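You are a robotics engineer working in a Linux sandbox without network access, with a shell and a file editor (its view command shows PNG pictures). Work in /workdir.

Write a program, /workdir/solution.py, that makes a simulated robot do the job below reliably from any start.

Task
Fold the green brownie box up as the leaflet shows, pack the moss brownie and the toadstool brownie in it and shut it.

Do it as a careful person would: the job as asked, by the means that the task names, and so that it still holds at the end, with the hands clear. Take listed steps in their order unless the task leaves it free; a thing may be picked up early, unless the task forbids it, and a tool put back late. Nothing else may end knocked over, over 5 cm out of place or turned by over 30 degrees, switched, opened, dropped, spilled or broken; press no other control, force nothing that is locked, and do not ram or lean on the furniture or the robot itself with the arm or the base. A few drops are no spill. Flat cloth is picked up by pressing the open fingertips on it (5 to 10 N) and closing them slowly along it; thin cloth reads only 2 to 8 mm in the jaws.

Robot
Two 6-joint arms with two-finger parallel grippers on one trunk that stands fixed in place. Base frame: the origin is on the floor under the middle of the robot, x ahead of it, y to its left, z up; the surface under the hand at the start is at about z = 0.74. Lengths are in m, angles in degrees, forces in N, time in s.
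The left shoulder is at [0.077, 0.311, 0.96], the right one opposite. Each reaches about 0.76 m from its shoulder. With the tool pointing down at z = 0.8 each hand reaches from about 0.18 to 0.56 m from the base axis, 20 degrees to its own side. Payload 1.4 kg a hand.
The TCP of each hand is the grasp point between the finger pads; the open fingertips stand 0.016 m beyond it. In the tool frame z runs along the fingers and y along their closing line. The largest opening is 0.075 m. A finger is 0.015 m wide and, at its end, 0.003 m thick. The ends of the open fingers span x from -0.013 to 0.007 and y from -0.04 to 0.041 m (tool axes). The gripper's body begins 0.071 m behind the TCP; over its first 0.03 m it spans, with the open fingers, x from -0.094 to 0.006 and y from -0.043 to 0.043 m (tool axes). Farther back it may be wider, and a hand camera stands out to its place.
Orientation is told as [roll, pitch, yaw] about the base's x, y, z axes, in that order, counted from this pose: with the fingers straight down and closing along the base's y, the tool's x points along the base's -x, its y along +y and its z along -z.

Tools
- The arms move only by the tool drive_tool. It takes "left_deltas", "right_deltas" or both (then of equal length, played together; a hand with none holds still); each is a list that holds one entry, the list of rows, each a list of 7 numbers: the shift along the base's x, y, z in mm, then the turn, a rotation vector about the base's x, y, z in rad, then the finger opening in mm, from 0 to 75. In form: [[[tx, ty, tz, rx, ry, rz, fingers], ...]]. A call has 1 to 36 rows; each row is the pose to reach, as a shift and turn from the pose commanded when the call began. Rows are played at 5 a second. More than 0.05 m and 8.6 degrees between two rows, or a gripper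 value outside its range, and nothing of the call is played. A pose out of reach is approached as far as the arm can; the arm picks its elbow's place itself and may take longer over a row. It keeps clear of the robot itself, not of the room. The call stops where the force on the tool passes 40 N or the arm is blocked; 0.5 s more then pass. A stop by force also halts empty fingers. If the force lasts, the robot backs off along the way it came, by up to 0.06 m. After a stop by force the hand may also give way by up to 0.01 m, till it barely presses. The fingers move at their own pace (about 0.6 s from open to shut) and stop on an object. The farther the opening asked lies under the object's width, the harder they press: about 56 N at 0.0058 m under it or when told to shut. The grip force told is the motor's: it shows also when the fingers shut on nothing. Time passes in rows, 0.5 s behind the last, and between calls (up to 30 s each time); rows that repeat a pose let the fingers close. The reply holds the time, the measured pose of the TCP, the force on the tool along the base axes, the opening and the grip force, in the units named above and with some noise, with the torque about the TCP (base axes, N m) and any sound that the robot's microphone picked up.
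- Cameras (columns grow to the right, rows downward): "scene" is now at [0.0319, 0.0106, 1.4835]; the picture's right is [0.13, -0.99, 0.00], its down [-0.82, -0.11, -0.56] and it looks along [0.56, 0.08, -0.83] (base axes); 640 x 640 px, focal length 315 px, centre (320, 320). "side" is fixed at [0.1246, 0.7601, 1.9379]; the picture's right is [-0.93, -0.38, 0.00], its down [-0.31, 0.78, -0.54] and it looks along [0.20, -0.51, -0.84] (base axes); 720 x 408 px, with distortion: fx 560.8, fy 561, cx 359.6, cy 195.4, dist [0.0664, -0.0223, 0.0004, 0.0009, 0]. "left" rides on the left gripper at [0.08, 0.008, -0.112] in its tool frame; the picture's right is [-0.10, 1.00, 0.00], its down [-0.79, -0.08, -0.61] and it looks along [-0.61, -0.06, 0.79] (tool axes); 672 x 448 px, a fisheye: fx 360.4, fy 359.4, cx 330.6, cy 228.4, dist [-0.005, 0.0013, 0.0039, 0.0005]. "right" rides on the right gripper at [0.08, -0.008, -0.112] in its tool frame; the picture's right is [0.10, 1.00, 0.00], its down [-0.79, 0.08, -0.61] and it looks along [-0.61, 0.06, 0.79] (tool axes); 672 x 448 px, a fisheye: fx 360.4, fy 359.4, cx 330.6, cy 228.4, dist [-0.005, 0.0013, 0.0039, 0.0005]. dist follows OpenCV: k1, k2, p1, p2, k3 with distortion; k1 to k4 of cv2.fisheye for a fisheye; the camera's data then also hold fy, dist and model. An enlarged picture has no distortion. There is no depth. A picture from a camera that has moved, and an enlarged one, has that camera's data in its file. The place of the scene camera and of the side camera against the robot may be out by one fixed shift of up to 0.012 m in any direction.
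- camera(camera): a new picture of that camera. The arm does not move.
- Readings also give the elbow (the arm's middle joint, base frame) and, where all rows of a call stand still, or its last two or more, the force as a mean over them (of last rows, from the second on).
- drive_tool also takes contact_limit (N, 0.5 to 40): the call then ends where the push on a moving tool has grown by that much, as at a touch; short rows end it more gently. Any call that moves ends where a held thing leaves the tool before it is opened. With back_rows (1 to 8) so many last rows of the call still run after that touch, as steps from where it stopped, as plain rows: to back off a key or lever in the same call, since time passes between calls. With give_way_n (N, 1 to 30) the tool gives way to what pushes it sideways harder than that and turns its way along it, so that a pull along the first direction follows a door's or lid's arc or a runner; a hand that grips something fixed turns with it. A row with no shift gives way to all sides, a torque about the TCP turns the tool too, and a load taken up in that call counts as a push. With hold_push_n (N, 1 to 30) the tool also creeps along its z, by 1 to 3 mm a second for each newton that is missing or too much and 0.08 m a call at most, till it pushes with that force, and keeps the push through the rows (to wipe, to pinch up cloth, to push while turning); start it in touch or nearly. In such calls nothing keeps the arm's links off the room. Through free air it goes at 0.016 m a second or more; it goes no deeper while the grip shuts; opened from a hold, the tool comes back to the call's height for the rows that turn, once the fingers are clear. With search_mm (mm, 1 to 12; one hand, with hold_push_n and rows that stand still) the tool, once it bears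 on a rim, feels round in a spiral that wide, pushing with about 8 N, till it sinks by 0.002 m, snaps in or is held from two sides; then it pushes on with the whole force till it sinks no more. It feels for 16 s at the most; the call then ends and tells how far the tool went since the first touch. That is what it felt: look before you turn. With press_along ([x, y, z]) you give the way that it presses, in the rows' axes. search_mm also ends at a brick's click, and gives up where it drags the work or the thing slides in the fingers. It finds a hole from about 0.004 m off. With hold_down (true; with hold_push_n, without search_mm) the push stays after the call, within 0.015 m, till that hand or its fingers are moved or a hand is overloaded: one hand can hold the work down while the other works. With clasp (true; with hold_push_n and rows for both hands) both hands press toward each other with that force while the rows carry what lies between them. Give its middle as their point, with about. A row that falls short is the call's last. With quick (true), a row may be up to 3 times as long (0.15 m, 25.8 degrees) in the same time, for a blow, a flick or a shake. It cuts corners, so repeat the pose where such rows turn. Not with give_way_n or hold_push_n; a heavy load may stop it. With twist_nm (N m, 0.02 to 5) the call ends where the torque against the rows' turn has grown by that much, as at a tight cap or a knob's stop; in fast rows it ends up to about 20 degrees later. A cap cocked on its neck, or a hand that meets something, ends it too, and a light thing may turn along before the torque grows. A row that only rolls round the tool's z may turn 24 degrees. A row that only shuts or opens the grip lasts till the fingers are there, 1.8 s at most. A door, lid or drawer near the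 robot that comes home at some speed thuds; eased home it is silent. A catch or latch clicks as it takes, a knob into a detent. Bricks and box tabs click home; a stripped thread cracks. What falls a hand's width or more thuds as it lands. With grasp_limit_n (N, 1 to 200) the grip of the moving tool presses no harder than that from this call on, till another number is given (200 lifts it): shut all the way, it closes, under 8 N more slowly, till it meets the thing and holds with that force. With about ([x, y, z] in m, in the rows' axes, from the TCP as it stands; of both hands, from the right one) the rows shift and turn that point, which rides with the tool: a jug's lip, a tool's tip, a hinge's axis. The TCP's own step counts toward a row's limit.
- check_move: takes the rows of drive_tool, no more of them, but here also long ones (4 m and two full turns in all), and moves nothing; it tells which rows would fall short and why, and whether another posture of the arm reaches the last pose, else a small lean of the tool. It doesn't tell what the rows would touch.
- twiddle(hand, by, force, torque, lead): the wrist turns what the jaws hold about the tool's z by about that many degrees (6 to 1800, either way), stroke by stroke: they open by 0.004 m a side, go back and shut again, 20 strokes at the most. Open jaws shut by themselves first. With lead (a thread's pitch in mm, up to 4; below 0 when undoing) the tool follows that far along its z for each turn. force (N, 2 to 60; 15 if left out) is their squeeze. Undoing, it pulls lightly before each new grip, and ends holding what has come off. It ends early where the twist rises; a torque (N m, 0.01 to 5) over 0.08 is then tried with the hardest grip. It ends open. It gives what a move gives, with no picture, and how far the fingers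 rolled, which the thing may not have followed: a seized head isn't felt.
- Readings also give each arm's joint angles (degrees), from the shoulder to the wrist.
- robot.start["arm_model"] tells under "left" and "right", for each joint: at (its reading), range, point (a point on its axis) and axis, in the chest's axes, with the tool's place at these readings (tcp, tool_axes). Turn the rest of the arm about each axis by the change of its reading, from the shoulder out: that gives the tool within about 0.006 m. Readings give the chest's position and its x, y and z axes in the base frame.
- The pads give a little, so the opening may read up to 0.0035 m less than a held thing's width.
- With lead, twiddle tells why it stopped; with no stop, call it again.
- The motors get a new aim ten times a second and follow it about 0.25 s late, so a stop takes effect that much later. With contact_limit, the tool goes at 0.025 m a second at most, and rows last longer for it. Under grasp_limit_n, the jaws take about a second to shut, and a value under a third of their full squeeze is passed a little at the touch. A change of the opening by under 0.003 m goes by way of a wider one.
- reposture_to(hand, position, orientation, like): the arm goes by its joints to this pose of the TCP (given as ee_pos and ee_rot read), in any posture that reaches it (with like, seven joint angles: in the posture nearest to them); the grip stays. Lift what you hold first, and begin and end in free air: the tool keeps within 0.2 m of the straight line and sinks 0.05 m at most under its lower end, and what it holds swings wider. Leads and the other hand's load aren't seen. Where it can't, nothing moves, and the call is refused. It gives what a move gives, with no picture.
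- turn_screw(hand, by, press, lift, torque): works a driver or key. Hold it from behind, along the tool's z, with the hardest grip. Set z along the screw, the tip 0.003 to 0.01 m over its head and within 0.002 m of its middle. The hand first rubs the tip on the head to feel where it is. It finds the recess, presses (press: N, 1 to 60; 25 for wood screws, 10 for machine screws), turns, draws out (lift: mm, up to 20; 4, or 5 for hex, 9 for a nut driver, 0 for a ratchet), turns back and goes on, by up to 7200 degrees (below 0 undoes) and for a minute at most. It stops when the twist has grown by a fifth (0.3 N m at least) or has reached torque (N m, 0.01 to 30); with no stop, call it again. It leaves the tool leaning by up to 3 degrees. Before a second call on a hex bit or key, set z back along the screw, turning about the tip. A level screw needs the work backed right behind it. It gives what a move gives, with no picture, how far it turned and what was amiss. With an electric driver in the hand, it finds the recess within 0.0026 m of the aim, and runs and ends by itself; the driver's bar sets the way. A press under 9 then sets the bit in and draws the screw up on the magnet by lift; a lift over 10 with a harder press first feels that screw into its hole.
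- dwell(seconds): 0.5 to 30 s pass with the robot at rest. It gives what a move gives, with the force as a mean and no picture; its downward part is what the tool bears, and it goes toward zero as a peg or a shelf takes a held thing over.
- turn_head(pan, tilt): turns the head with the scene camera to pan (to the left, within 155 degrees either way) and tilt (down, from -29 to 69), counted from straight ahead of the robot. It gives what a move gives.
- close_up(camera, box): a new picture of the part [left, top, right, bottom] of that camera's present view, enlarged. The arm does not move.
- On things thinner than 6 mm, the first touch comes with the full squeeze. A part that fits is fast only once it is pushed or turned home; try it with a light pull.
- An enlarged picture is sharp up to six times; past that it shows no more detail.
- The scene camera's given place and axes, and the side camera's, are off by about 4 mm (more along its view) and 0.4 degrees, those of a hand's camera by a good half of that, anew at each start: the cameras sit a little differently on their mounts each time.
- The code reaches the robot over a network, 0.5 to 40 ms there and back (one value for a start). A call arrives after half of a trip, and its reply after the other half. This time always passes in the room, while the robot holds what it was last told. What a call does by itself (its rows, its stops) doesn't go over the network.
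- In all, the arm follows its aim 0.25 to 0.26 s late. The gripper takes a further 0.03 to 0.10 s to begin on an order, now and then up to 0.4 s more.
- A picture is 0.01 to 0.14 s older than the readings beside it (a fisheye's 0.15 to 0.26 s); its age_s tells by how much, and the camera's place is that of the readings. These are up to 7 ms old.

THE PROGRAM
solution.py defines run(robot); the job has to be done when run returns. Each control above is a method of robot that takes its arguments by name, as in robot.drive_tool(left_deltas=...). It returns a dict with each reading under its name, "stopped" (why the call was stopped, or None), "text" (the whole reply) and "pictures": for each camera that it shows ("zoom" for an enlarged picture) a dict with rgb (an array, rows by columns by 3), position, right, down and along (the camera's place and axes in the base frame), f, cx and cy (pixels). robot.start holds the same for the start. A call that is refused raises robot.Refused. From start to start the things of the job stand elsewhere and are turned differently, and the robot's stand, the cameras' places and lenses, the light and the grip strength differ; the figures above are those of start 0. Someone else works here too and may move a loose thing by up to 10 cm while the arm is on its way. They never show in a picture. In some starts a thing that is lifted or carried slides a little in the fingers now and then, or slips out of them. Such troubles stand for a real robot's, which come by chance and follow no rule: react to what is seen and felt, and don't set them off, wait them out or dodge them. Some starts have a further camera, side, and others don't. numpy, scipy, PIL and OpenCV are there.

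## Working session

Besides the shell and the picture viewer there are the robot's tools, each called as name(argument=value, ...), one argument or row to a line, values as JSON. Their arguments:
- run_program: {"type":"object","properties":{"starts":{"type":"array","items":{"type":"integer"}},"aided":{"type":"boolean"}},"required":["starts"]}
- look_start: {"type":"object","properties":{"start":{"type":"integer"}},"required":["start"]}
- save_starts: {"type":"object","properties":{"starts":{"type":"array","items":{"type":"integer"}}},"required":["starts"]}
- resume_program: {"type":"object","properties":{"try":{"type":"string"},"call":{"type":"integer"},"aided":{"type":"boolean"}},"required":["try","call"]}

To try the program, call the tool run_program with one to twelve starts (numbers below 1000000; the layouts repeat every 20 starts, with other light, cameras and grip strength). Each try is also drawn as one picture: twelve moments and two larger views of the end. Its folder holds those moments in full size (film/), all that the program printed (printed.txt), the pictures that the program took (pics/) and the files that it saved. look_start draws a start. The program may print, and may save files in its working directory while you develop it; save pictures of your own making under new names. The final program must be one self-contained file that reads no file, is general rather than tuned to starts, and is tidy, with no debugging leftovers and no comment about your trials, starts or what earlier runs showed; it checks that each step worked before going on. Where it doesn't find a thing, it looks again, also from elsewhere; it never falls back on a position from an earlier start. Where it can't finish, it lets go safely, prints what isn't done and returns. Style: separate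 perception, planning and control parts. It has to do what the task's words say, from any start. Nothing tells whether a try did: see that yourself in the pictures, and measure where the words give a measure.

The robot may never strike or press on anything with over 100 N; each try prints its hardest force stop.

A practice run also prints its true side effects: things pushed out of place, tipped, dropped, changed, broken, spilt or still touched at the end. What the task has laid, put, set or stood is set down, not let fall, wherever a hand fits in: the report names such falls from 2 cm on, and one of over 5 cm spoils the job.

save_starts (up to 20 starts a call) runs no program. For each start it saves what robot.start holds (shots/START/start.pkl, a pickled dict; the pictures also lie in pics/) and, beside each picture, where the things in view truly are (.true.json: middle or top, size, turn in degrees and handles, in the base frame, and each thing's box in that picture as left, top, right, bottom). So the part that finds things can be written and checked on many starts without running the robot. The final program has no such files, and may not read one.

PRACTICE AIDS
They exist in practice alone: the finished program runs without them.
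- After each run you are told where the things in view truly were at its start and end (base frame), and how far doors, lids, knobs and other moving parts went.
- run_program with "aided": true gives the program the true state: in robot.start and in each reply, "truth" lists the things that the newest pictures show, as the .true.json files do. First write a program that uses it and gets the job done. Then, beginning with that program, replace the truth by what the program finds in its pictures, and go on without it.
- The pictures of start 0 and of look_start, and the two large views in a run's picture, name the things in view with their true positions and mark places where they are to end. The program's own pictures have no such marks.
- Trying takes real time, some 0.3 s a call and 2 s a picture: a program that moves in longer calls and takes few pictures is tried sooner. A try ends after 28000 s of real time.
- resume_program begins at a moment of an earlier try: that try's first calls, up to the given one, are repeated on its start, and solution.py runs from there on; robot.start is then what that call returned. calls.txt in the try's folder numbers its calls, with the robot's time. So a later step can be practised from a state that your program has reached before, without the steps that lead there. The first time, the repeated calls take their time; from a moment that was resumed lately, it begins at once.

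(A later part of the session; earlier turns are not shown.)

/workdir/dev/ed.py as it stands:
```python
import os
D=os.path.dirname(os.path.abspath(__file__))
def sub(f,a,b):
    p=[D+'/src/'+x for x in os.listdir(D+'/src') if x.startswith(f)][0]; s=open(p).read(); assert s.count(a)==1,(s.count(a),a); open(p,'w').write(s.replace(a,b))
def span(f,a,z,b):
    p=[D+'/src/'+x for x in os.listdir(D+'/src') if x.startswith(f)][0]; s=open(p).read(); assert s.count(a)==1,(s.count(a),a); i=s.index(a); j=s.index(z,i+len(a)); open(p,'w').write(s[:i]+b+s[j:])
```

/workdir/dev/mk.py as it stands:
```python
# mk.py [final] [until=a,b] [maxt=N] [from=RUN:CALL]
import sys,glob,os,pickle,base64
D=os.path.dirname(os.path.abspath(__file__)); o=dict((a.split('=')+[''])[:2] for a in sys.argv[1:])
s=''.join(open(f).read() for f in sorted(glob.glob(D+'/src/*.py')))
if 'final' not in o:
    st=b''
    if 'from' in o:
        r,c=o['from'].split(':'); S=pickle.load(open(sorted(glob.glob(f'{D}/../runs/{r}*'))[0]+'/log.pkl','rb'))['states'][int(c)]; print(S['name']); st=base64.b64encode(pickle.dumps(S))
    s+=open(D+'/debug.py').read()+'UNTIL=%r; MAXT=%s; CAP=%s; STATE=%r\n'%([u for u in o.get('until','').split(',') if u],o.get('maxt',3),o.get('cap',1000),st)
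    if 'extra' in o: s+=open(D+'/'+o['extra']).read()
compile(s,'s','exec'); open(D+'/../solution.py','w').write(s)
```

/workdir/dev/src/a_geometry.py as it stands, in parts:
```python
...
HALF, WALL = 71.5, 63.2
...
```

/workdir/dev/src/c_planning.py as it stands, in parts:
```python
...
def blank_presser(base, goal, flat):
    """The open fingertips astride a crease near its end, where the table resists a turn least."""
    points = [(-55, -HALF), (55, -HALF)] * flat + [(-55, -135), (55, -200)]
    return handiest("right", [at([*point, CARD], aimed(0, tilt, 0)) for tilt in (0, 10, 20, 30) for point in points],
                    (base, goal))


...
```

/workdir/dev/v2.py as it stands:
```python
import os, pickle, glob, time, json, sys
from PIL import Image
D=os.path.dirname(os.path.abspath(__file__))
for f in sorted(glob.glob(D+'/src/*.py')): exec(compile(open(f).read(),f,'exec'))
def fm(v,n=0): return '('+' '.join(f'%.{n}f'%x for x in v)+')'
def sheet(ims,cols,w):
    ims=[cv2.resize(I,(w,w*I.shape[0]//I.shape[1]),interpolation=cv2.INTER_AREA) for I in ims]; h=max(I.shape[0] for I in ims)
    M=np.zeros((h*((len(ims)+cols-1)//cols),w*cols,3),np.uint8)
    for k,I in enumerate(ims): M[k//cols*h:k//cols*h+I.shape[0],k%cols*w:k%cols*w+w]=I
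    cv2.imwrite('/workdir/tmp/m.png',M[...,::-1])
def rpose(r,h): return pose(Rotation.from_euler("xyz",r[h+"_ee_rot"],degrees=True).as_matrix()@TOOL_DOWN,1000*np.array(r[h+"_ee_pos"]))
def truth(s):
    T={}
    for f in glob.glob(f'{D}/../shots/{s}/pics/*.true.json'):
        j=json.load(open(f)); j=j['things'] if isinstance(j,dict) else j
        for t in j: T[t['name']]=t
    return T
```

```bash
cd /workdir; sed -n 1,300p dev/src/e_job.py
```

```text
# ====================================================== the job =======================================================

class Job:
    EARS = ("near front ear", "far front ear", "far back ear", "near back ear")
    FRONT = ("front wall", "wall top", "inner wall")
    LID = ("back wall", "lid", "flap", "near wing", "far wing")

    def __init__(self, robot):
        self.belief = Belief()
        self.arms = Arms(robot, self.belief)
        self.eyes = Eyes(self.arms, self.belief)
        self.pinning = set()    # hands that press the card onto the table
        self.tray_grip = None   # the left hand's pose in the card's frame while it holds the tray
        self.packed = set()

    def stages(self):
        """What is to be done, in order: its name, its test, the step that does it, and the creases that this moves."""
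        def folded(name, least, *later):  # once a later crease is folded there is no going back
            return lambda: self.angle(name) >= least or any(self.angle(crease) > 30 for crease in later)

        sides = [("near side", "far side"), ("far side", "near side")]
        return [
            ("find the blank", lambda: self.belief.base is not None, self.survey, ()),
            *[(f"loosen the {n}", folded(n, 6.5), partial(self.loosen_side, n), (n,)) for n in sides[0]],
            *[(f"fold the {n} up", folded(n, 88, *ears_of(n)), partial(self.fold_side, n), (n, *ears_of(n)))
              for n in sides[1]],
            *[(f"fold the {n} in", folded(n, 80, "front wall"), partial(self.fold_ear, n), (n, PANELS[n][0]))
              for n in self.EARS],
            ("roll the front wall over", lambda: self.angle(*self.FRONT) > 225, self.roll_wall, self.FRONT),
            ("click its tabs home", self.clicked, self.click_wall, self.FRONT),
            *[(f"fold the {n} up", folded(n, 88), partial(self.fold_wing, n), self.LID) for n in self.LID[:2:-1]],
            ("fold the flap up", folded("flap", 45), self.fold_flap, self.LID),
            *[(f"pack the {n}", partial(self.packed.__contains__, n), partial(self.pack, n), ()) for n in BERTHS],
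            ("shut the lid", lambda: self.angle("back wall", "lid") > 173, self.shut_lid, self.LID[:3])]

    def run(self, tries=6):
        stages, tried = self.stages(), Counter()
        while undone := [stage for stage in stages if not stage[1]()]:
            name, _, step, creases = undone[0]
            tried[name] += 1
            if tried[name] > tries:
                self.clear_off()
                print("Not done: " + "; ".join(stage[0] for stage in undone) + ".")
                return
            self.attempt(name, step, creases)
        print("The box is folded, packed and shut.")

    def attempt(self, name, step, creases):
        before = {crease: self.angle(crease) for crease in creases}
        try:
            step()
        except Stumble as trouble:
            print(f"Trying to {name}: {trouble}")
            self.recover(before)

    # ------------------------------------------------- common moves -------------------------------------------------

    def angle(self, *names):
        return sum(self.belief.angles[name] for name in names)

    def move(self, pace=30.0, spin=6.0, free=True, **paths):
        """As Arms.move, with the steps in the card's frame."""
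        self.arms.move(pace, spin, free, **{h: [step.placed(self.belief.base) for step in path]
                                            for h, path in paths.items()})

    def approach(self, hand, T, gap, height=110):
        """Goes to a pose by the card and looks whether the card is still there."""
        goal = self.belief.base @ T
        self.arms.travel(height, **{hand: (goal, gap)})
        self.eyes.look(hand)
        if apart(goal, self.belief.base @ T)[0] > 22:
            raise Stumble("the card has been moved")

    def lies_at(self, spot, distance=28, angle=8):
        return np.all(np.less(apart(self.belief.base, spot), (distance, angle)))

    def rise(self, hand, height, gap=None):
        T = self.arms.pose(hand)
        self.arms.move(free=False, **{hand: [Step(T, rows=4 if self.arms.loaded(hand) else 1),
                                             Step(leaned_within_reach(hand, lifted(T, height)), gap)]})
        self.pinning.discard(hand)

    def pin(self, hand, T, gap=0, force=18):
        """Presses the card onto the table with the fingertips."""
        self.approach(hand, lifted(T, 25), gap, 130)
        self.arms.reach(hand, self.belief.base @ lifted(T, 8), tolerance=3)
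        self.move(free=False, **{hand: [Step(lifted(T, -4), rows=3)]})
        self.arms.press(hand, force, 8)
        self.pinning.add(hand)
        self.belief.stir(3, 1)

    def grasp(self, hand, limit, widths=(0.8, 6)):
        if not widths[0] < self.arms.jaws(hand, 0, limit) < widths[1]:
            raise Stumble(f"the {hand} jaws closed to {self.arms.gap(hand):.1f} mm")

    def park(self, *hands):
        self.arms.travel(170, **{h: (parked(h), 75) for h in hands})

    def clear_off(self):
        """Sets down and lets go of whatever is held and takes both hands away."""
        def let_go(hand):
            self.arms.press(hand, 0)
            self.arms.jaws(hand, max(self.arms.gap(hand) + 15, 25))
            self.arms.move(free=False, **{hand: [Step(leaned_within_reach(hand, backed(self.arms.pose(hand), 55)))]})

        self.arms.carrying, self.pinning = False, set()
        moves = [partial(let_go, "right"), partial(let_go, "left"), partial(self.park, "right"),
                 partial(self.park, "left")]
        if self.tray_grip is not None:
            moves.insert(1, partial(self.move_tray, (bearing(self.belief.base[:3, 0]), 0)))
        for move in moves:
            with suppress(Stumble):
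                move()
        self.tray_grip = None

    def recover(self, before):
        """Lets go and finds out afresh how the card lies; `before` has the earlier angles of the creases worked on."""
        self.clear_off()
        if self.belief.base is not None:
            self.belief.stir(15, 6)
            self.belief.loosen(before, 25)
            sprung = {name: lasting_fold(self.angle(name)) for name in before}
            with suppress(Stumble):
                self.eyes.look("scene", guesses=(before, sprung))

    def survey(self):
        self.park(*HANDS)
        self.arms.wait(0.5)
        for hand in HANDS:
            self.eyes.view(hand)
        try:
            self.eyes.find_card()
        except Stumble:
            self.belief.base = None
            raise

    # --------------------------------------------------- the tray ---------------------------------------------------

    def drag_blank(self, spot, *tolerances):
        """Drags the blank under two fingertips to where the hands can work on it, unless it lies there."""
        for _ in range(5):
            if self.lies_at(spot, *tolerances):
                return
            if "left" in self.pinning:
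                self.rise("left", 100)
            self.pin("right", blank_presser(self.belief.base, spot, self.angle(*SIDE_PUSHER) < 45), 75, 14)
            grip = inv(self.belief.base) @ self.arms.pose("right")
            for stage in drag_stages(self.belief.base, spot, grip):
                self.arms.slide("right", stage, 14)
            lag = apply(self.arms.pose("right"), TIP) - apply(spot @ grip, TIP)
            self.belief.put(flattened(shift(*lag) @ spot), 12, 5)
            self.rise("right", 50)
            self.eyes.look("scene", "right")
        raise Stumble("the blank doesn't follow")

    def loosen_side(self, name):
        """Pinches a flat side between its rim and the base and rolls it, so that it stays a little off the table."""
        self.drag_blank(BLANK_SPOTS[name], 11, 4.5)
        self.approach("right", side_pinch(name, 25)[0], 75, 100)
        base, (down, outer) = self.belief.base, side_pinch(name, 1)
        axis = -PANELS[name][1][0] * base[:3, 1]
        self.arms.reach("right", base @ lifted(down, 8))
        self.move(right=[Step(down, rows=3), Step(lifted(down, -4), push=-20 * Z, at=outer, rows=7)])
        moments = []
        for _ in range(16):  # roll on the outer tip till the inner one bears as well
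            moments.append(self.arms.tip_moment("right") @ axis)
            if moments[-1] < max(moments) - 0.6:
                break
            self.arms.nudge("right", axis, 0.6)
        gap = self.arms.jaws("right", WALL - 12, 20, rows=1)
        T, inner = self.arms.pose("right"), outer * [1, -gap / 75, 1]
        self.arms.move(spin=8, right=[Step(about(apply(T, inner), axis, roll) @ T, push=-17 * Z, at=inner)
                                      for roll in np.linspace(0, 33, 9)[1:]])
        self.arms.jaws("right", 75)
        self.rise("right", 60)
        self.belief.stir(7, 2)
        self.belief.expect({name: 8}, 5)
        self.eyes.look("scene", "right")

    def fold_side(self, name):
        """One hand holds the base down; a finger of the other bends the side over till it will stay upright."""
        hand, ears, first = SIDE_PUSHER[name], ears_of(name), max(0, self.angle(name) - 25)
        self.drag_blank(BLANK_SPOTS["far side"], 20, 7)
        self.approach(hand, lifted(side_pusher(name, first, 50 if first else 76).T, 25), 75, 130)
        self.pin(OTHER[hand], BASE_HOLD[OTHER[hand]])
        self.eyes.look(hand)
        if first:
            entry = [side_pusher(name, first)]
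        else:
            self.arms.reach(hand, self.belief.base @ lifted(side_pusher(name, 0, 74).T, 6))
            self.arms.reach(hand, self.belief.base @ side_pusher(name, 1, 73).T)
            entry = [side_pusher(name, 4, 45)]
        stroke = [side_pusher(name, angle, force=4) for angle in np.linspace(first + 10, 140, 14)]
        self.move(8, free=False, **{hand: entry + stroke})
        for force in (10, 15):
            self.move(free=False, **{hand: [side_pusher(name, angle, 52, force * share, facing) for angle, share, facing
                                            in np.linspace((145, 0.6, 132), (165, 1, 147), 6)]})
            self.arms.wait(9)
            self.belief.stir(3, 1, 0.6)
            self.belief.expect({name: 152}, 10)
            self.belief.expect(dict.fromkeys(ears, -45), 30)
            self.eyes.look(hand, "scene", guesses=[{name: 160, **dict.fromkeys(ears, -74)},
                                                   {name: 140, **dict.fromkeys(ears, -10)}])
            if self.angle(name) > 151:
                break
        way_back = [side_pusher(name, angle, 54) for angle in np.linspace(155, 82, 6)]
        self.move(15, free=False, **{hand: way_back + [Step(lifted(way_back[-1].T, 50), 50)]})
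        self.belief.expect({name: lasting_fold(self.angle(name))}, 4)
        self.belief.expect({ear: -lasting_fold(-self.angle(ear)) for ear in ears}, 12)
        self.rise(OTHER[hand], 110)
        self.belief.stir(4, 1.5)
        self.eyes.look(hand, "scene")

    def fold_ear(self, name, bend=152):
        """The left hand holds the blank down; the right takes the ear from above and turns it on its crease."""
        side = PANELS[name][0]
        self.drag_blank(BLANK_SPOTS["far side"])
        if "left" not in self.pinning:
            self.approach("right", at([0, -60, 130], leaning(0, -10)), 44, 130)
            self.pin("left", WALL_HOLD)

        def facing():
            return max(self.angle(name), 0 if name == "far front ear" else -12)

        def grip(depth):
            return ear_grip(name, self.angle(side), self.angle(name), depth, facing())

        self.approach("right", grip(-15), 44)
        self.move(right=[Step(grip(20))])
        self.grasp("right", 30)
        first, lean = facing(), self.angle(side)
        self.move(spin=8, free=False, right=[Step(ear_grip(name, np.interp(a, [first, first + 30], [lean, 87]), a))
                                             for a in np.linspace(first, bend, 22)])
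        self.arms.wait(8)
        self.move(spin=8, free=False, right=[Step(ear_grip(name, np.interp(a, [90, 120], [89, 87]), a))
                                             for a in np.linspace(bend, 90, 9)[1:]])
        self.arms.jaws("right", 24, rows=2)
        self.move(right=[Step(ear_grip(name, 89, 90, -30))])
        self.belief.stir(2.5, 1, 0.5)
        self.belief.expect({name: 88}, 6)
        self.belief.expect({side: 88}, 3)
        self.eyes.look("right")

    def roll_wall(self):
        """The right hand holds the tray by its near side while the left raises the front wall and rolls it over."""
        self.raise_wall()
        self.move(7, 4, False, left=[wall_roller(roll, force) for roll, force in
                                     ((45, 3), (62, 4), (78, 5), (92, 6), (106, 6), (120, 6))])
        for force in (13, 20):  # the sides may lean in a little and have to be wedged apart
            if self.above(wall_roller(120, 0).T) > 9:
                self.move(free=False, left=[wall_roller(120, force)] * 4)
        self.move(7, 4, False, left=[wall_roller(135, 5), wall_roller(150, 4)])
        self.belief.stir(3, 1.5, 0.7)
        self.belief.expect({"front wall": 90, "near side": 90, "far side": 90, **dict.fromkeys(self.EARS[:2], 90)}, 1.5)
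        self.belief.expect({"wall top": 85, "inner wall": 65}, 10)
        if self.above(wall_roller(150, 0).T) > 18:
            raise Stumble("the inner wall didn't go over the ears")
        self.eyes.look("left", "scene")
        self.move(free=False, left=[Step(wall_grip(30), 24, rows=4)])
        self.arms.press("right", 0, 3)
        self.arms.jaws("right", 24, rows=2)
        self.move(right=[Step(side_grip(-40))])
        self.belief.stir(4, 2, 0.6)

    def above(self, T):
        """How far the left hand has stayed above this pose."""
        return (self.arms.pose("left") - self.belief.base @ T)[2, 3]

    def raise_wall(self):
        """Tips the tray back to get a finger under the inner wall, raises the wall and slides the tray to its spot."""
        first, roll = max(14, self.angle("front wall") - 12), max(2, self.angle(*self.FRONT[1:]))
        flat, under = first < 15, wall_raiser(first, roll, -30)
        if flat:
            self.drag_blank(BLANK_SPOTS["far side"])
        if "left" in self.pinning:
            self.rise("left", 40)
        self.approach("right", side_grip(-15), 36)
        self.approach("left", shift(0, 35, 15) @ under.T, 0, 60 if flat else 150)
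        self.move(right=[Step(side_grip(28))])
        self.grasp("right", 200)
        grip = inv(self.belief.base) @ self.arms.pose("right")
        tipped = about([0, -HALF, 0], X, 10 * flat) @ grip
        self.move(free=False, right=[Step(tipped, rows=4)], left=[Step(shift(0, 32, 0) @ under.T, rows=4)])
        self.move(12, left=[under])
        self.move(free=False, right=[Step(grip, rows=3), Step(grip, push=-10 * Z, rows=4)])
        self.move(14, free=False, left=[wall_raiser(a, max(roll, 0.2 * a), a / 3 - 30, 2)
                                        for a in np.linspace(first, 86, 12)])
        stages = [blend(self.belief.base, tray_at(TRAY_YAW, 0), s) for s in np.linspace(0, 1, 12)]
        self.arms.move(free=False, right=[Step(B @ grip, push=-3 * Z) for B in stages],
                       left=[wall_raiser(86, max(roll, 17), 0, 2).placed(B) for B in stages])
        self.arms.press("right", 10)
        self.belief.put(flattened(self.arms.pose("right") @ inv(grip)), 5, 2.5, 0.7)
        self.belief.expect({"front wall": 85, "wall top": max(roll, 12) / 2, "inner wall": max(roll, 12) / 2}, 7)
        self.belief.loosen(("near side", *self.EARS[:2]), 3)
        self.eyes.look("scene", "left", "right")

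    def clicked(self):
        return "click" in self.arms.heard
```

```bash
cd /workdir; sed -n 300,560p dev/src/e_job.py; cat dev/dry.py
```

```text
        return "click" in self.arms.heard

    def click_wall(self):
        """Squeezes the rolled wall low down, presses on it and eases the grip, so that the tabs drop into the slots;
        if they haven't clicked home by then, presses on the wall's top."""
        self.park("right")
        if apart(self.arms.pose("left"), self.belief.base @ wall_grip(30))[0] > 25:
            self.approach("left", wall_grip(80, 62), 56)
        else:
            self.eyes.look("left", "scene")
        self.move(free=False, left=[Step(wall_grip(30, 66), 44, rows=3), Step(wall_grip(12, 66), rows=4),
                                    Step(wall_grip(12), 34, rows=3)])
        self.grasp("left", 200, (3, 16))
        self.move(free=False, left=[Step(wall_grip(12), rows=4)])
        self.arms.press("left", 12)
        for limit in (20, 8):
            self.arms.jaws("left", 0, limit, rows=4)
        if not self.clicked():
            self.arms.press("left", 20)
        self.arms.press("left", 0, 3)
        self.arms.move(free=False, left=[Step(self.arms.pose("left"), 30, rows=4)])
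        self.move(left=[Step(wall_grip(78), 36)])
        self.belief.stir(5, 2)
        self.belief.expect({"wall top": 80, "inner wall": 98}, 10)
        self.eyes.look("left", "scene")
        if not self.clicked():
            self.pin("left", wall_presser(66), 0, 22)
            self.rise("left", 25)

    # ---------------------------------------------------- the lid ---------------------------------------------------

    def take_tray(self, grip=wall_grip(22)):
        if apart(self.arms.pose("left"), lifted(self.belief.base @ grip, 56))[0] > 20:
            self.approach("left", lifted(grip, 56), 36)
        self.move(left=[Step(lifted(grip, 56), 36), Step(grip)])
        self.grasp("left", 25, (5, 14))
        self.belief.stir(3, 1.5)
        self.eyes.look("left")
        self.tray_grip = inv(self.belief.base) @ self.arms.pose("left")

    def release_tray(self):
        if self.tray_grip is not None:
            self.arms.press("left", 0, 3)
            self.arms.jaws("left", 30, rows=2)
            self.tray_grip = None
            self.rise("left", 62)
            self.belief.stir(4, 2)

    def restore_tray(self):
        """Slides the tray back to its spot if it has been moved."""
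        spot = tray_at(TRAY_YAW, 0)
        if not self.lies_at(spot):
            grips = [wall_grip(26, x=x, tilt=tilt) for x, tilt in ((-10, 18), (-30, 30), (-40, 42), (20, 12), (40, 0))]
            self.take_tray(handiest("left", grips, (self.belief.base, self.belief.base, spot)))
            self.move_tray((TRAY_YAW, 0))
            self.release_tray()
            self.eyes.look("left", "scene")

    def hold_tray(self):
        if self.tray_grip is None:
            self.restore_tray()
            self.take_tray()

    def tray_step(self, yaw, tilt):
        return Step(tray_at(yaw, tilt) @ self.tray_grip, push=-4 * Z)

    def move_tray(self, *places):
        """Takes the held tray through these (yaw, tilt)."""
        self.arms.move(spin=5, free=False, left=[self.tray_step(*place) for place in places])
        self.note_tray(places[-1][1])

    def note_tray(self, tilt):
        if self.arms.gap("left") < 3:
            self.tray_grip = None
            raise Stumble("the tray slipped out of the left hand")
        base = self.arms.pose("left") @ inv(self.tray_grip)
        self.belief.put(base if tilt else flattened(base), 4, 2, 2.5 if tilt else 0.5)

    def take_lid_part(self, grip, gap):
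        """Takes a wing or the flap, at the pose grip(), from behind the lid with the right hand."""
        self.eyes.look("scene", "left")
        self.arms.swing("right", [backed(self.belief.base @ grip(), 70)], gap)
        self.eyes.look("right")
        self.arms.reach("right", backed(self.belief.base @ grip(), 35), tolerance=4)
        self.move(15, right=[Step(grip())])
        self.grasp("right", 200)

    def leave_lid_part(self):
        self.arms.jaws("right", 30, rows=2)
        self.arms.move(right=[Step(backed(self.arms.pose("right"), 55))])
        self.eyes.look("scene", "right")
        self.arms.move(right=[Step(backed(self.arms.pose("right"), 30))])

    def fold_wing(self, name, bend=159):
        """With the tray tipped forward the lid hangs in the air, and the right hand can take a wing and turn it."""
        def lead(*states):  # each is the tray's tilt and the angles of back wall, lid and wing
            states = between(states)
            grips = [tray_at(WING_YAW, tilt) @ wing_grip(name, {"back wall": wall, "lid": lid, name: wing})
                     for tilt, wall, lid, wing in states]
            self.arms.move(45, 9, False, left=[self.tray_step(WING_YAW, tilt) for tilt in states[:, 0]],
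                           right=[Step(T) for T in grips])

        self.hold_tray()
        flat = self.angle("back wall") < 25
        tilt = 45 if flat else 15
        ahead = backed(tray_at(WING_YAW, tilt) @ wing_grip(name, self.belief.angles), 85)
        self.arms.swing("right", [ahead], 50)
        if flat:
            self.move_tray((-5, 0), (-5, 20), (-12, 35), (-25, 45), (WING_YAW, 45))
        else:
            self.move_tray((WING_YAW, tilt))
        self.belief.loosen(("back wall", "lid"), 2)
        self.take_lid_part(lambda: wing_grip(name, self.belief.angles), 50)
        state = (tilt, self.angle("back wall"), self.angle("lid"), self.angle(name))
        if flat:
            lead(state, (0, 60, 4, 10), (0, 101, -11, 10))
            self.arms.wait(6)
            state = (0, 101, -11, 10)
        if name == "far wing":
            bent, end = (0, 68, 4, bend), (15, 48, 2, 93)
            lead(state, (0, 68, 4, max(80, state[3])), bent)
        else:
            bent, end = (*state[:3], bend), (*state[:3], 93)
            lead(state, bent)
        self.arms.wait(12)
        lead(bent, end)
        self.note_tray(end[0])
        self.belief.expect({name: 93, "back wall": 40 if flat else self.angle("back wall")}, 6)
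        self.belief.loosen(("lid", "flap"), 3)
        self.leave_lid_part()

    def fold_flap(self, bend=100):
        """Folds the flap only part of the way: its spring is what will hold the lid shut."""
        def lead(*states):
            self.move(spin=8, free=False, right=[Step(flap_grip(dict(zip(self.LID, s)))) for s in between(states)])

        self.hold_tray()
        self.move_tray((bearing(self.belief.base[:3, 0]), 0), (TRAY_YAW, 0))
        self.belief.loosen(("back wall", "lid"), 2)
        self.take_lid_part(lambda: flap_grip(self.belief.angles), 60)
        wall, lid, flap = (self.angle(name) for name in self.LID[:3])
        lead((wall, lid, flap), (wall + 4, lid - 4, bend))
        self.arms.wait(6)
        lead((wall + 4, lid - 4, bend), (wall, lid, 56))
        self.note_tray(0)
        self.belief.expect({"flap": 56}, 6)
        self.belief.loosen(("back wall", "lid"), 2)
        self.leave_lid_part()

    # ---------------------------------------------- packing and shutting --------------------------------------------

    def pack(self, name):
        self.release_tray()
        self.park(*HANDS)
        self.arms.wait(0.5)
        self.eyes.look("scene")
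        brownie = self.eyes.find_brownie(name)
        if not self.lies_well(brownie):
            self.carry(name, brownie)
            self.park("left")
            self.belief.stir(3, 1.5)
            self.eyes.look("scene")
            brownie = self.eyes.find_brownie(name)
        if self.lies_well(brownie):
            self.packed.add(name)

    def lies_well(self, brownie):
        """Whether it lies in the tray and leaves room for the wings and the flap."""
        corners = apply(inv(self.belief.base) @ brownie, block((-0.5, 0.5), (-0.5, 0.5), (0,)) * BROWNIE)
        return np.abs(corners[:, 0]).max() < 63 and -HALF < corners[:, 1].min() and corners[:, 1].max() < 50

    def carry(self, name, brownie):
        opening = 60 if in_tray(self.belief.base, brownie) else 72
        for _ in range(3):
            brownie, tilt, roll = brownie_pick(brownie)
            self.arms.travel(110, left=(lifted(brownie_grip(brownie, tilt, roll), 40), opening))
            self.arms.wait(0.5)
            expected, brownie = brownie, self.eyes.measure_brownie(self.eyes.view("left"), name, brownie, 110)
            if brownie is None:
                raise Stumble(f"the {name} isn't under the hand")
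            distance, angle = apart(expected, brownie)
            if distance < 15 and angle < 10:
                break
        grip = brownie_grip(brownie, tilt, roll)
        self.arms.reach("left", lifted(grip, 20))
        self.arms.move(free=False, left=[Step(grip, rows=3)])
        self.grasp("left", 7, (35, 54))
        berth = brownie_grip(BERTHS[name], tilt, roll)
        self.arms.carrying = True
        for _ in range(3):
            over = self.belief.base @ lifted(berth, 75)
            self.arms.travel(92, left=(over, None))
            self.eyes.look("left")
            if self.arms.gap("left") < 30:
                raise Stumble(f"the {name} slipped out of the hand")
            if apart(over, self.belief.base @ lifted(berth, 75))[0] < 8:
                break
        self.arms.reach("left", self.belief.base @ lifted(berth, 26))
        self.move(free=False, left=[Step(lifted(berth, 0.5), rows=4)])
        self.arms.carrying = False
        self.arms.jaws("left", 56)
        self.move(15, left=[Step(lifted(berth, 30)), Step(lifted(berth, 80))])

    def shut_lid(self):
        """The right hand swings the lid forward against the left, which then tucks the flap in and presses."""
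        self.release_tray()
        self.restore_tray()
        self.approach("left", fence(92), 0)
        self.move(left=[Step(fence(74.5))])
        behind = lid_pusher(min(50, self.angle("back wall") + self.angle("lid") / 3), 0, 20, 30, 22).T
        way = [upper_tip_at(-260, 220, 70, 1, 30, 15), upper_tip_at(-250, 100, 35, 1, 30, 15), behind]
        self.arms.swing("right", [self.belief.base @ T for T in way], 30)
        self.move(free=False, right=[lid_pusher(*state, force=2) for state in LID_RAISE])
        self.move(left=[Step(fence(115)), flap_pusher(115, 135)])
        self.belief.stir(5, 3, 0.5)
        self.belief.expect({"back wall": 89}, 3)
        self.belief.expect({"lid": 61}, 8)
        self.eyes.look("scene", "left", "right")
        if self.angle("back wall", "lid") < 135:
            raise Stumble("the wings didn't go in")
        above, *tuck = flap_tuck(self.belief.angles)
        self.move(left=[above])
        self.move(free=False, left=tuck)
        self.move(free=False, left=[flap_pusher(95, 90)])
        self.belief.stir(4, 2, 0.5)
        self.belief.expect({"back wall": 87}, 3)
        self.belief.expect({"lid": 73, "flap": 90}, 14)
        self.eyes.look("scene", "left", guesses=[{"flap": 56}])
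        if self.angle("flap") < 85:
            raise Stumble("the flap didn't go in")
        self.move(left=[Step(flap_pusher(95, 150).T, 0), Step(lid_presser(125))])
        self.move(free=False, left=[Step(lid_presser(66), rows=10), Step(lid_presser(66), push=-14 * Z, rows=5)])
        self.arms.move(free=False, right=[Step(backed(self.arms.pose("right"), 60))])
        self.arms.wait(15)
        self.rise("left", 55)
        self.park(*HANDS)
        self.arms.wait(3)
        self.belief.stir(4, 2)
        self.belief.expect({"back wall": 89, "lid": 88, "flap": 91}, 4)
        self.eyes.look("scene")


def run(robot):
    Job(robot).run()
# kinematic dry run: perfect arm, belief follows expectations; reports margins, hand gaps, platform and card clearance per stage
import off
from v2 import *
class Fake:
    class Refused(Exception): pass
    def __init__(s,st):
        r=pickle.load(open(f'{D}/../shots/{st}/start.pkl','rb')); s.T={h:rpose(r,h) for h in HANDS}; s.g={h:75 for h in HANDS}; s.t=0; s.start=s.rep(); s.rows=[]; s.shut=2
    def rep(s):
        r={'stopped':None}
        for h in HANDS:
            r[h+'_ee_pos']=s.T[h][:3,3]/1000; r[h+'_ee_rot']=Rotation.from_matrix(s.T[h][:3,:3]@TOOL_DOWN).as_euler('xyz',degrees=True); r[h+'_finger_gap']=s.g[h]/1000; r[h+'_contact_force']=[0,0,-1]; r[h+'_moment']=[0,0,0]
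        return r
    def dwell(s,seconds): s.t+=seconds; return s.rep()
    def drive_tool(s,**k):
        A=dict(s.T); ds={h:k[h+'_deltas'][0] for h in HANDS if h+'_deltas' in k}
        for i in range(len(next(iter(ds.values())))):
            for h,d in ds.items():
                s.T[h]=pose(Rotation.from_rotvec(d[i][3:6]).as_matrix()@A[h][:3,:3],A[h][:3,3]+d[i][:3]); s.g[h]=d[i][6] or WID.get(stage[0][:4],2)*(h=='left' or stage[0][:4] not in WID)+2*(h=='right' and stage[0][:4] in WID)
            f=sys._getframe(); ls=[]
            while f:
                if f.f_code.co_filename.endswith('e_job.py'): ls.append(f.f_lineno)
                f=f.f_back
            s.rows.append((dict(s.T),dict(s.g),list(ds),ls[-1],job.belief.base,job.belief.angles)); s.t+=.2
        s.t+=.5; return s.rep()
WID={'clic':9,'wing':9,'flap':9,'pack':45}; stage=['']
Arms.STIFFNESS=Arms.STIFFNESS*1e4; Arms.DEAD_BAND=Arms.DEAD_BAND*0
st=int(sys.argv[1]); T=truth(st); robot=Fake(st); job=Job(robot); t=T['green brownie box']; placed=set()
def brown(n):
    if n in placed: return job.belief.base@pose(p=BERTHS[n][:3,3])
    return pose(turn(Z,T[n]['yaw']),np.array(T[n]['centre'])*1000-[0,0,10])
job.eyes.find_card=lambda:job.belief.put(on_table(*np.array(t['centre'][:2])*1000,t['yaw']-180),1,1)
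job.eyes.look=lambda *c,**k:robot.dwell(1.5); job.eyes.find_brownie=brown; job.eyes.view=lambda c:None; job.eyes.measure_brownie=lambda v,n,near,r:near
c0=job.carry; job.carry=lambda n,b:(c0(n,b),placed.add(n))
only=sys.argv[2].split(',') if len(sys.argv)>2 else ['']
for name,done,step,cr in job.stages():
    stage[0]='wing' if 'wing' in name else 'flap' if 'flap' in name else name; robot.rows=[]
    for i in range(2):
        if not done(): step(); job.arms.heard+='click'*('click' in name)
    if any(o in name for o in only):
        R=robot.rows[::2]; w=lambda f:'%.0f@%d'%min((f(r),r[3]) for r in R)
        def cg(r,ign):
            if r[4] is None: return 99
            return min([99]+[v for h in r[2] for k,v in off.box_gaps(r[0][h],r[1][h],r[4],r[5],skip=40).items() if k in ign])
        print(f'{name:28s} t{robot.t:4.0f} done={done()} joint',w(lambda r:min(joint_margin(h,r[0][h]) for h in r[2])),'hands',w(lambda r:off.hands_gap(r[0]['left'],r[1]['left'],r[0]['right'],r[1]['right'])),'body',w(lambda r:min(off.body_gap(h,r[0][h]) for h in r[2])),'card',w(lambda r:cg(r,PANELS)),'table',w(lambda r:cg(r,['table'])))
    if name.startswith(only[-1]) and only[-1]: break
```

```bash
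cd /workdir/dev; python3 - <<'E'
from ed import *
sub('c','''    points = [(-55, -HALF), (55, -HALF)] * flat + [(-55, -135), (55, -200)]
''','''    points = [(-55, -HALF), (55, -HALF), (-55, -135), (55, -200)][0 if flat else 2:]
''')
sub('e','X, 10 * flat)','X, 10 if flat else 0)')
E
(python3 dry.py 1 > /tmp/d1.txt 2>&1 &  python3 dry.py 3 > /tmp/d3.txt 2>&1 & wait); cat /tmp/d1.txt /tmp/d3.txt; cat x1.py; nproc
```

```text
find the blank               t   3 done=True joint 11@129 hands 290@129 body 63@129 card 99@129 table 99@129
loosen the near side         t  47 done=True joint 6@177 hands 433@161 body 48@160 card 99@160 table 99@160
loosen the far side          t  91 done=True joint 6@160 hands 462@160 body 33@160 card 99@160 table 99@160
fold the far side up         t 136 done=True joint 14@186 hands 28@198 body 52@212 card 99@186 table 99@186
fold the near side up        t 177 done=True joint 17@187 hands 12@198 body 23@186 card 8@187 table 99@186
fold the near front ear in   t 219 done=True joint 30@221 hands 31@231 body 52@234 card 99@221 table 99@221
fold the far front ear in    t 246 done=True joint 4@234 hands 46@234 body 76@230 card 99@230 table 99@230
fold the far back ear in     t 273 done=True joint 21@230 hands 124@230 body 119@240 card 99@230 table 99@230
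fold the near back ear in    t 299 done=True joint 27@231 hands 149@234 body 40@230 card 99@230 table 99@230
roll the front wall over     t 341 done=True joint 23@248 hands 5@263 body 34@248 card -1@249 table 99@248
click its tabs home          t 375 done=True joint 22@305 hands 10@305 body 70@310 card -1@312 table 99@305
fold the far wing up         t 431 done=True joint 10@420 hands 75@420 body 69@402 card -1@402 table 99@402
fold the near wing up        t 468 done=True joint 14@406 hands 158@423 body 22@412 card -1@410 table 99@406
fold the flap up             t 497 done=True joint 12@439 hands 48@441 body 52@439 card -1@437 table 99@437
pack the moss brownie        t 531 done=True joint 12@459 hands 191@452 body 70@452 card 0@458 table 99@452
pack the toadstool brownie   t 558 done=True joint 15@459 hands 223@459 body 75@459 card 2@458 table 99@453
shut the lid                 t 618 done=True joint 14@511 hands 74@531 body 75@535 card -1@512 table 8@522
find the blank               t   3 done=True joint 7@129 hands 269@129 body 64@129 card 99@129 table 99@129
loosen the near side         t  47 done=True joint 6@177 hands 413@160 body 67@161 card 99@160 table 99@160
loosen the far side          t  91 done=True joint 6@160 hands 462@160 body 33@160 card 99@160 table 99@160
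fold the far side up         t 136 done=True joint 14@186 hands 28@198 body 52@212 card 99@186 table 99@186
fold the near side up        t 177 done=True joint 17@187 hands 12@198 body 23@186 card 8@187 table 99@186
fold the near front ear in   t 219 done=True joint 30@221 hands 31@231 body 52@234 card 99@221 table 99@221
fold the far front ear in    t 246 done=True joint 4@234 hands 46@234 body 76@230 card 99@230 table 99@230
fold the far back ear in     t 273 done=True joint 21@230 hands 124@230 body 119@240 card 99@230 table 99@230
fold the near back ear in    t 299 done=True joint 27@231 hands 149@234 body 40@230 card 99@230 table 99@230
roll the front wall over     t 341 done=True joint 23@248 hands 5@263 body 34@248 card -1@249 table 99@248
click its tabs home          t 375 done=True joint 22@305 hands 10@305 body 70@310 card -1@312 table 99@305
fold the far wing up         t 431 done=True joint 10@420 hands 75@420 body 69@402 card -1@402 table 99@402
fold the near wing up        t 468 done=True joint 14@406 hands 158@423 body 22@412 card -1@410 table 99@406
fold the flap up             t 498 done=True joint 12@439 hands 48@441 body 52@439 card -1@437 table 99@437
pack the moss brownie        t 532 done=True joint 12@459 hands 191@452 body 53@458 card 0@458 table 99@452
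pack the toadstool brownie   t 560 done=True joint 12@459 hands 224@459 body 75@459 card 2@458 table 99@453
shut the lid                 t 619 done=True joint 14@511 hands 74@531 body 75@535 card -1@512 table 8@522
_mv=Job.move
def mv(s,pace=30.0,spin=6.0,free=True,**p):
    if pace==7:
        for i,st in enumerate(p['left']):
            _mv(s,pace,spin,free,left=[st])
            if i in(1,3,5):
                s.eyes.view('left'); B,a,_=true_state(); log('roll',i,fm(apply(inv(s.belief.base)@s.arms.pose('left'),TIP)),fm(apply(st.T,TIP)),fm(s.arms.force('left')),' '.join('%s=%.1f'%(ab(n),v) for n,v in a.items() if v>1))
    else: _mv(s,pace,spin,free,**p)
Job.move=mv
2
```

```bash
cd /workdir; python3 dev/mk.py maxt=3 extra=x1.py cap=950
```

```text
(no output)
```

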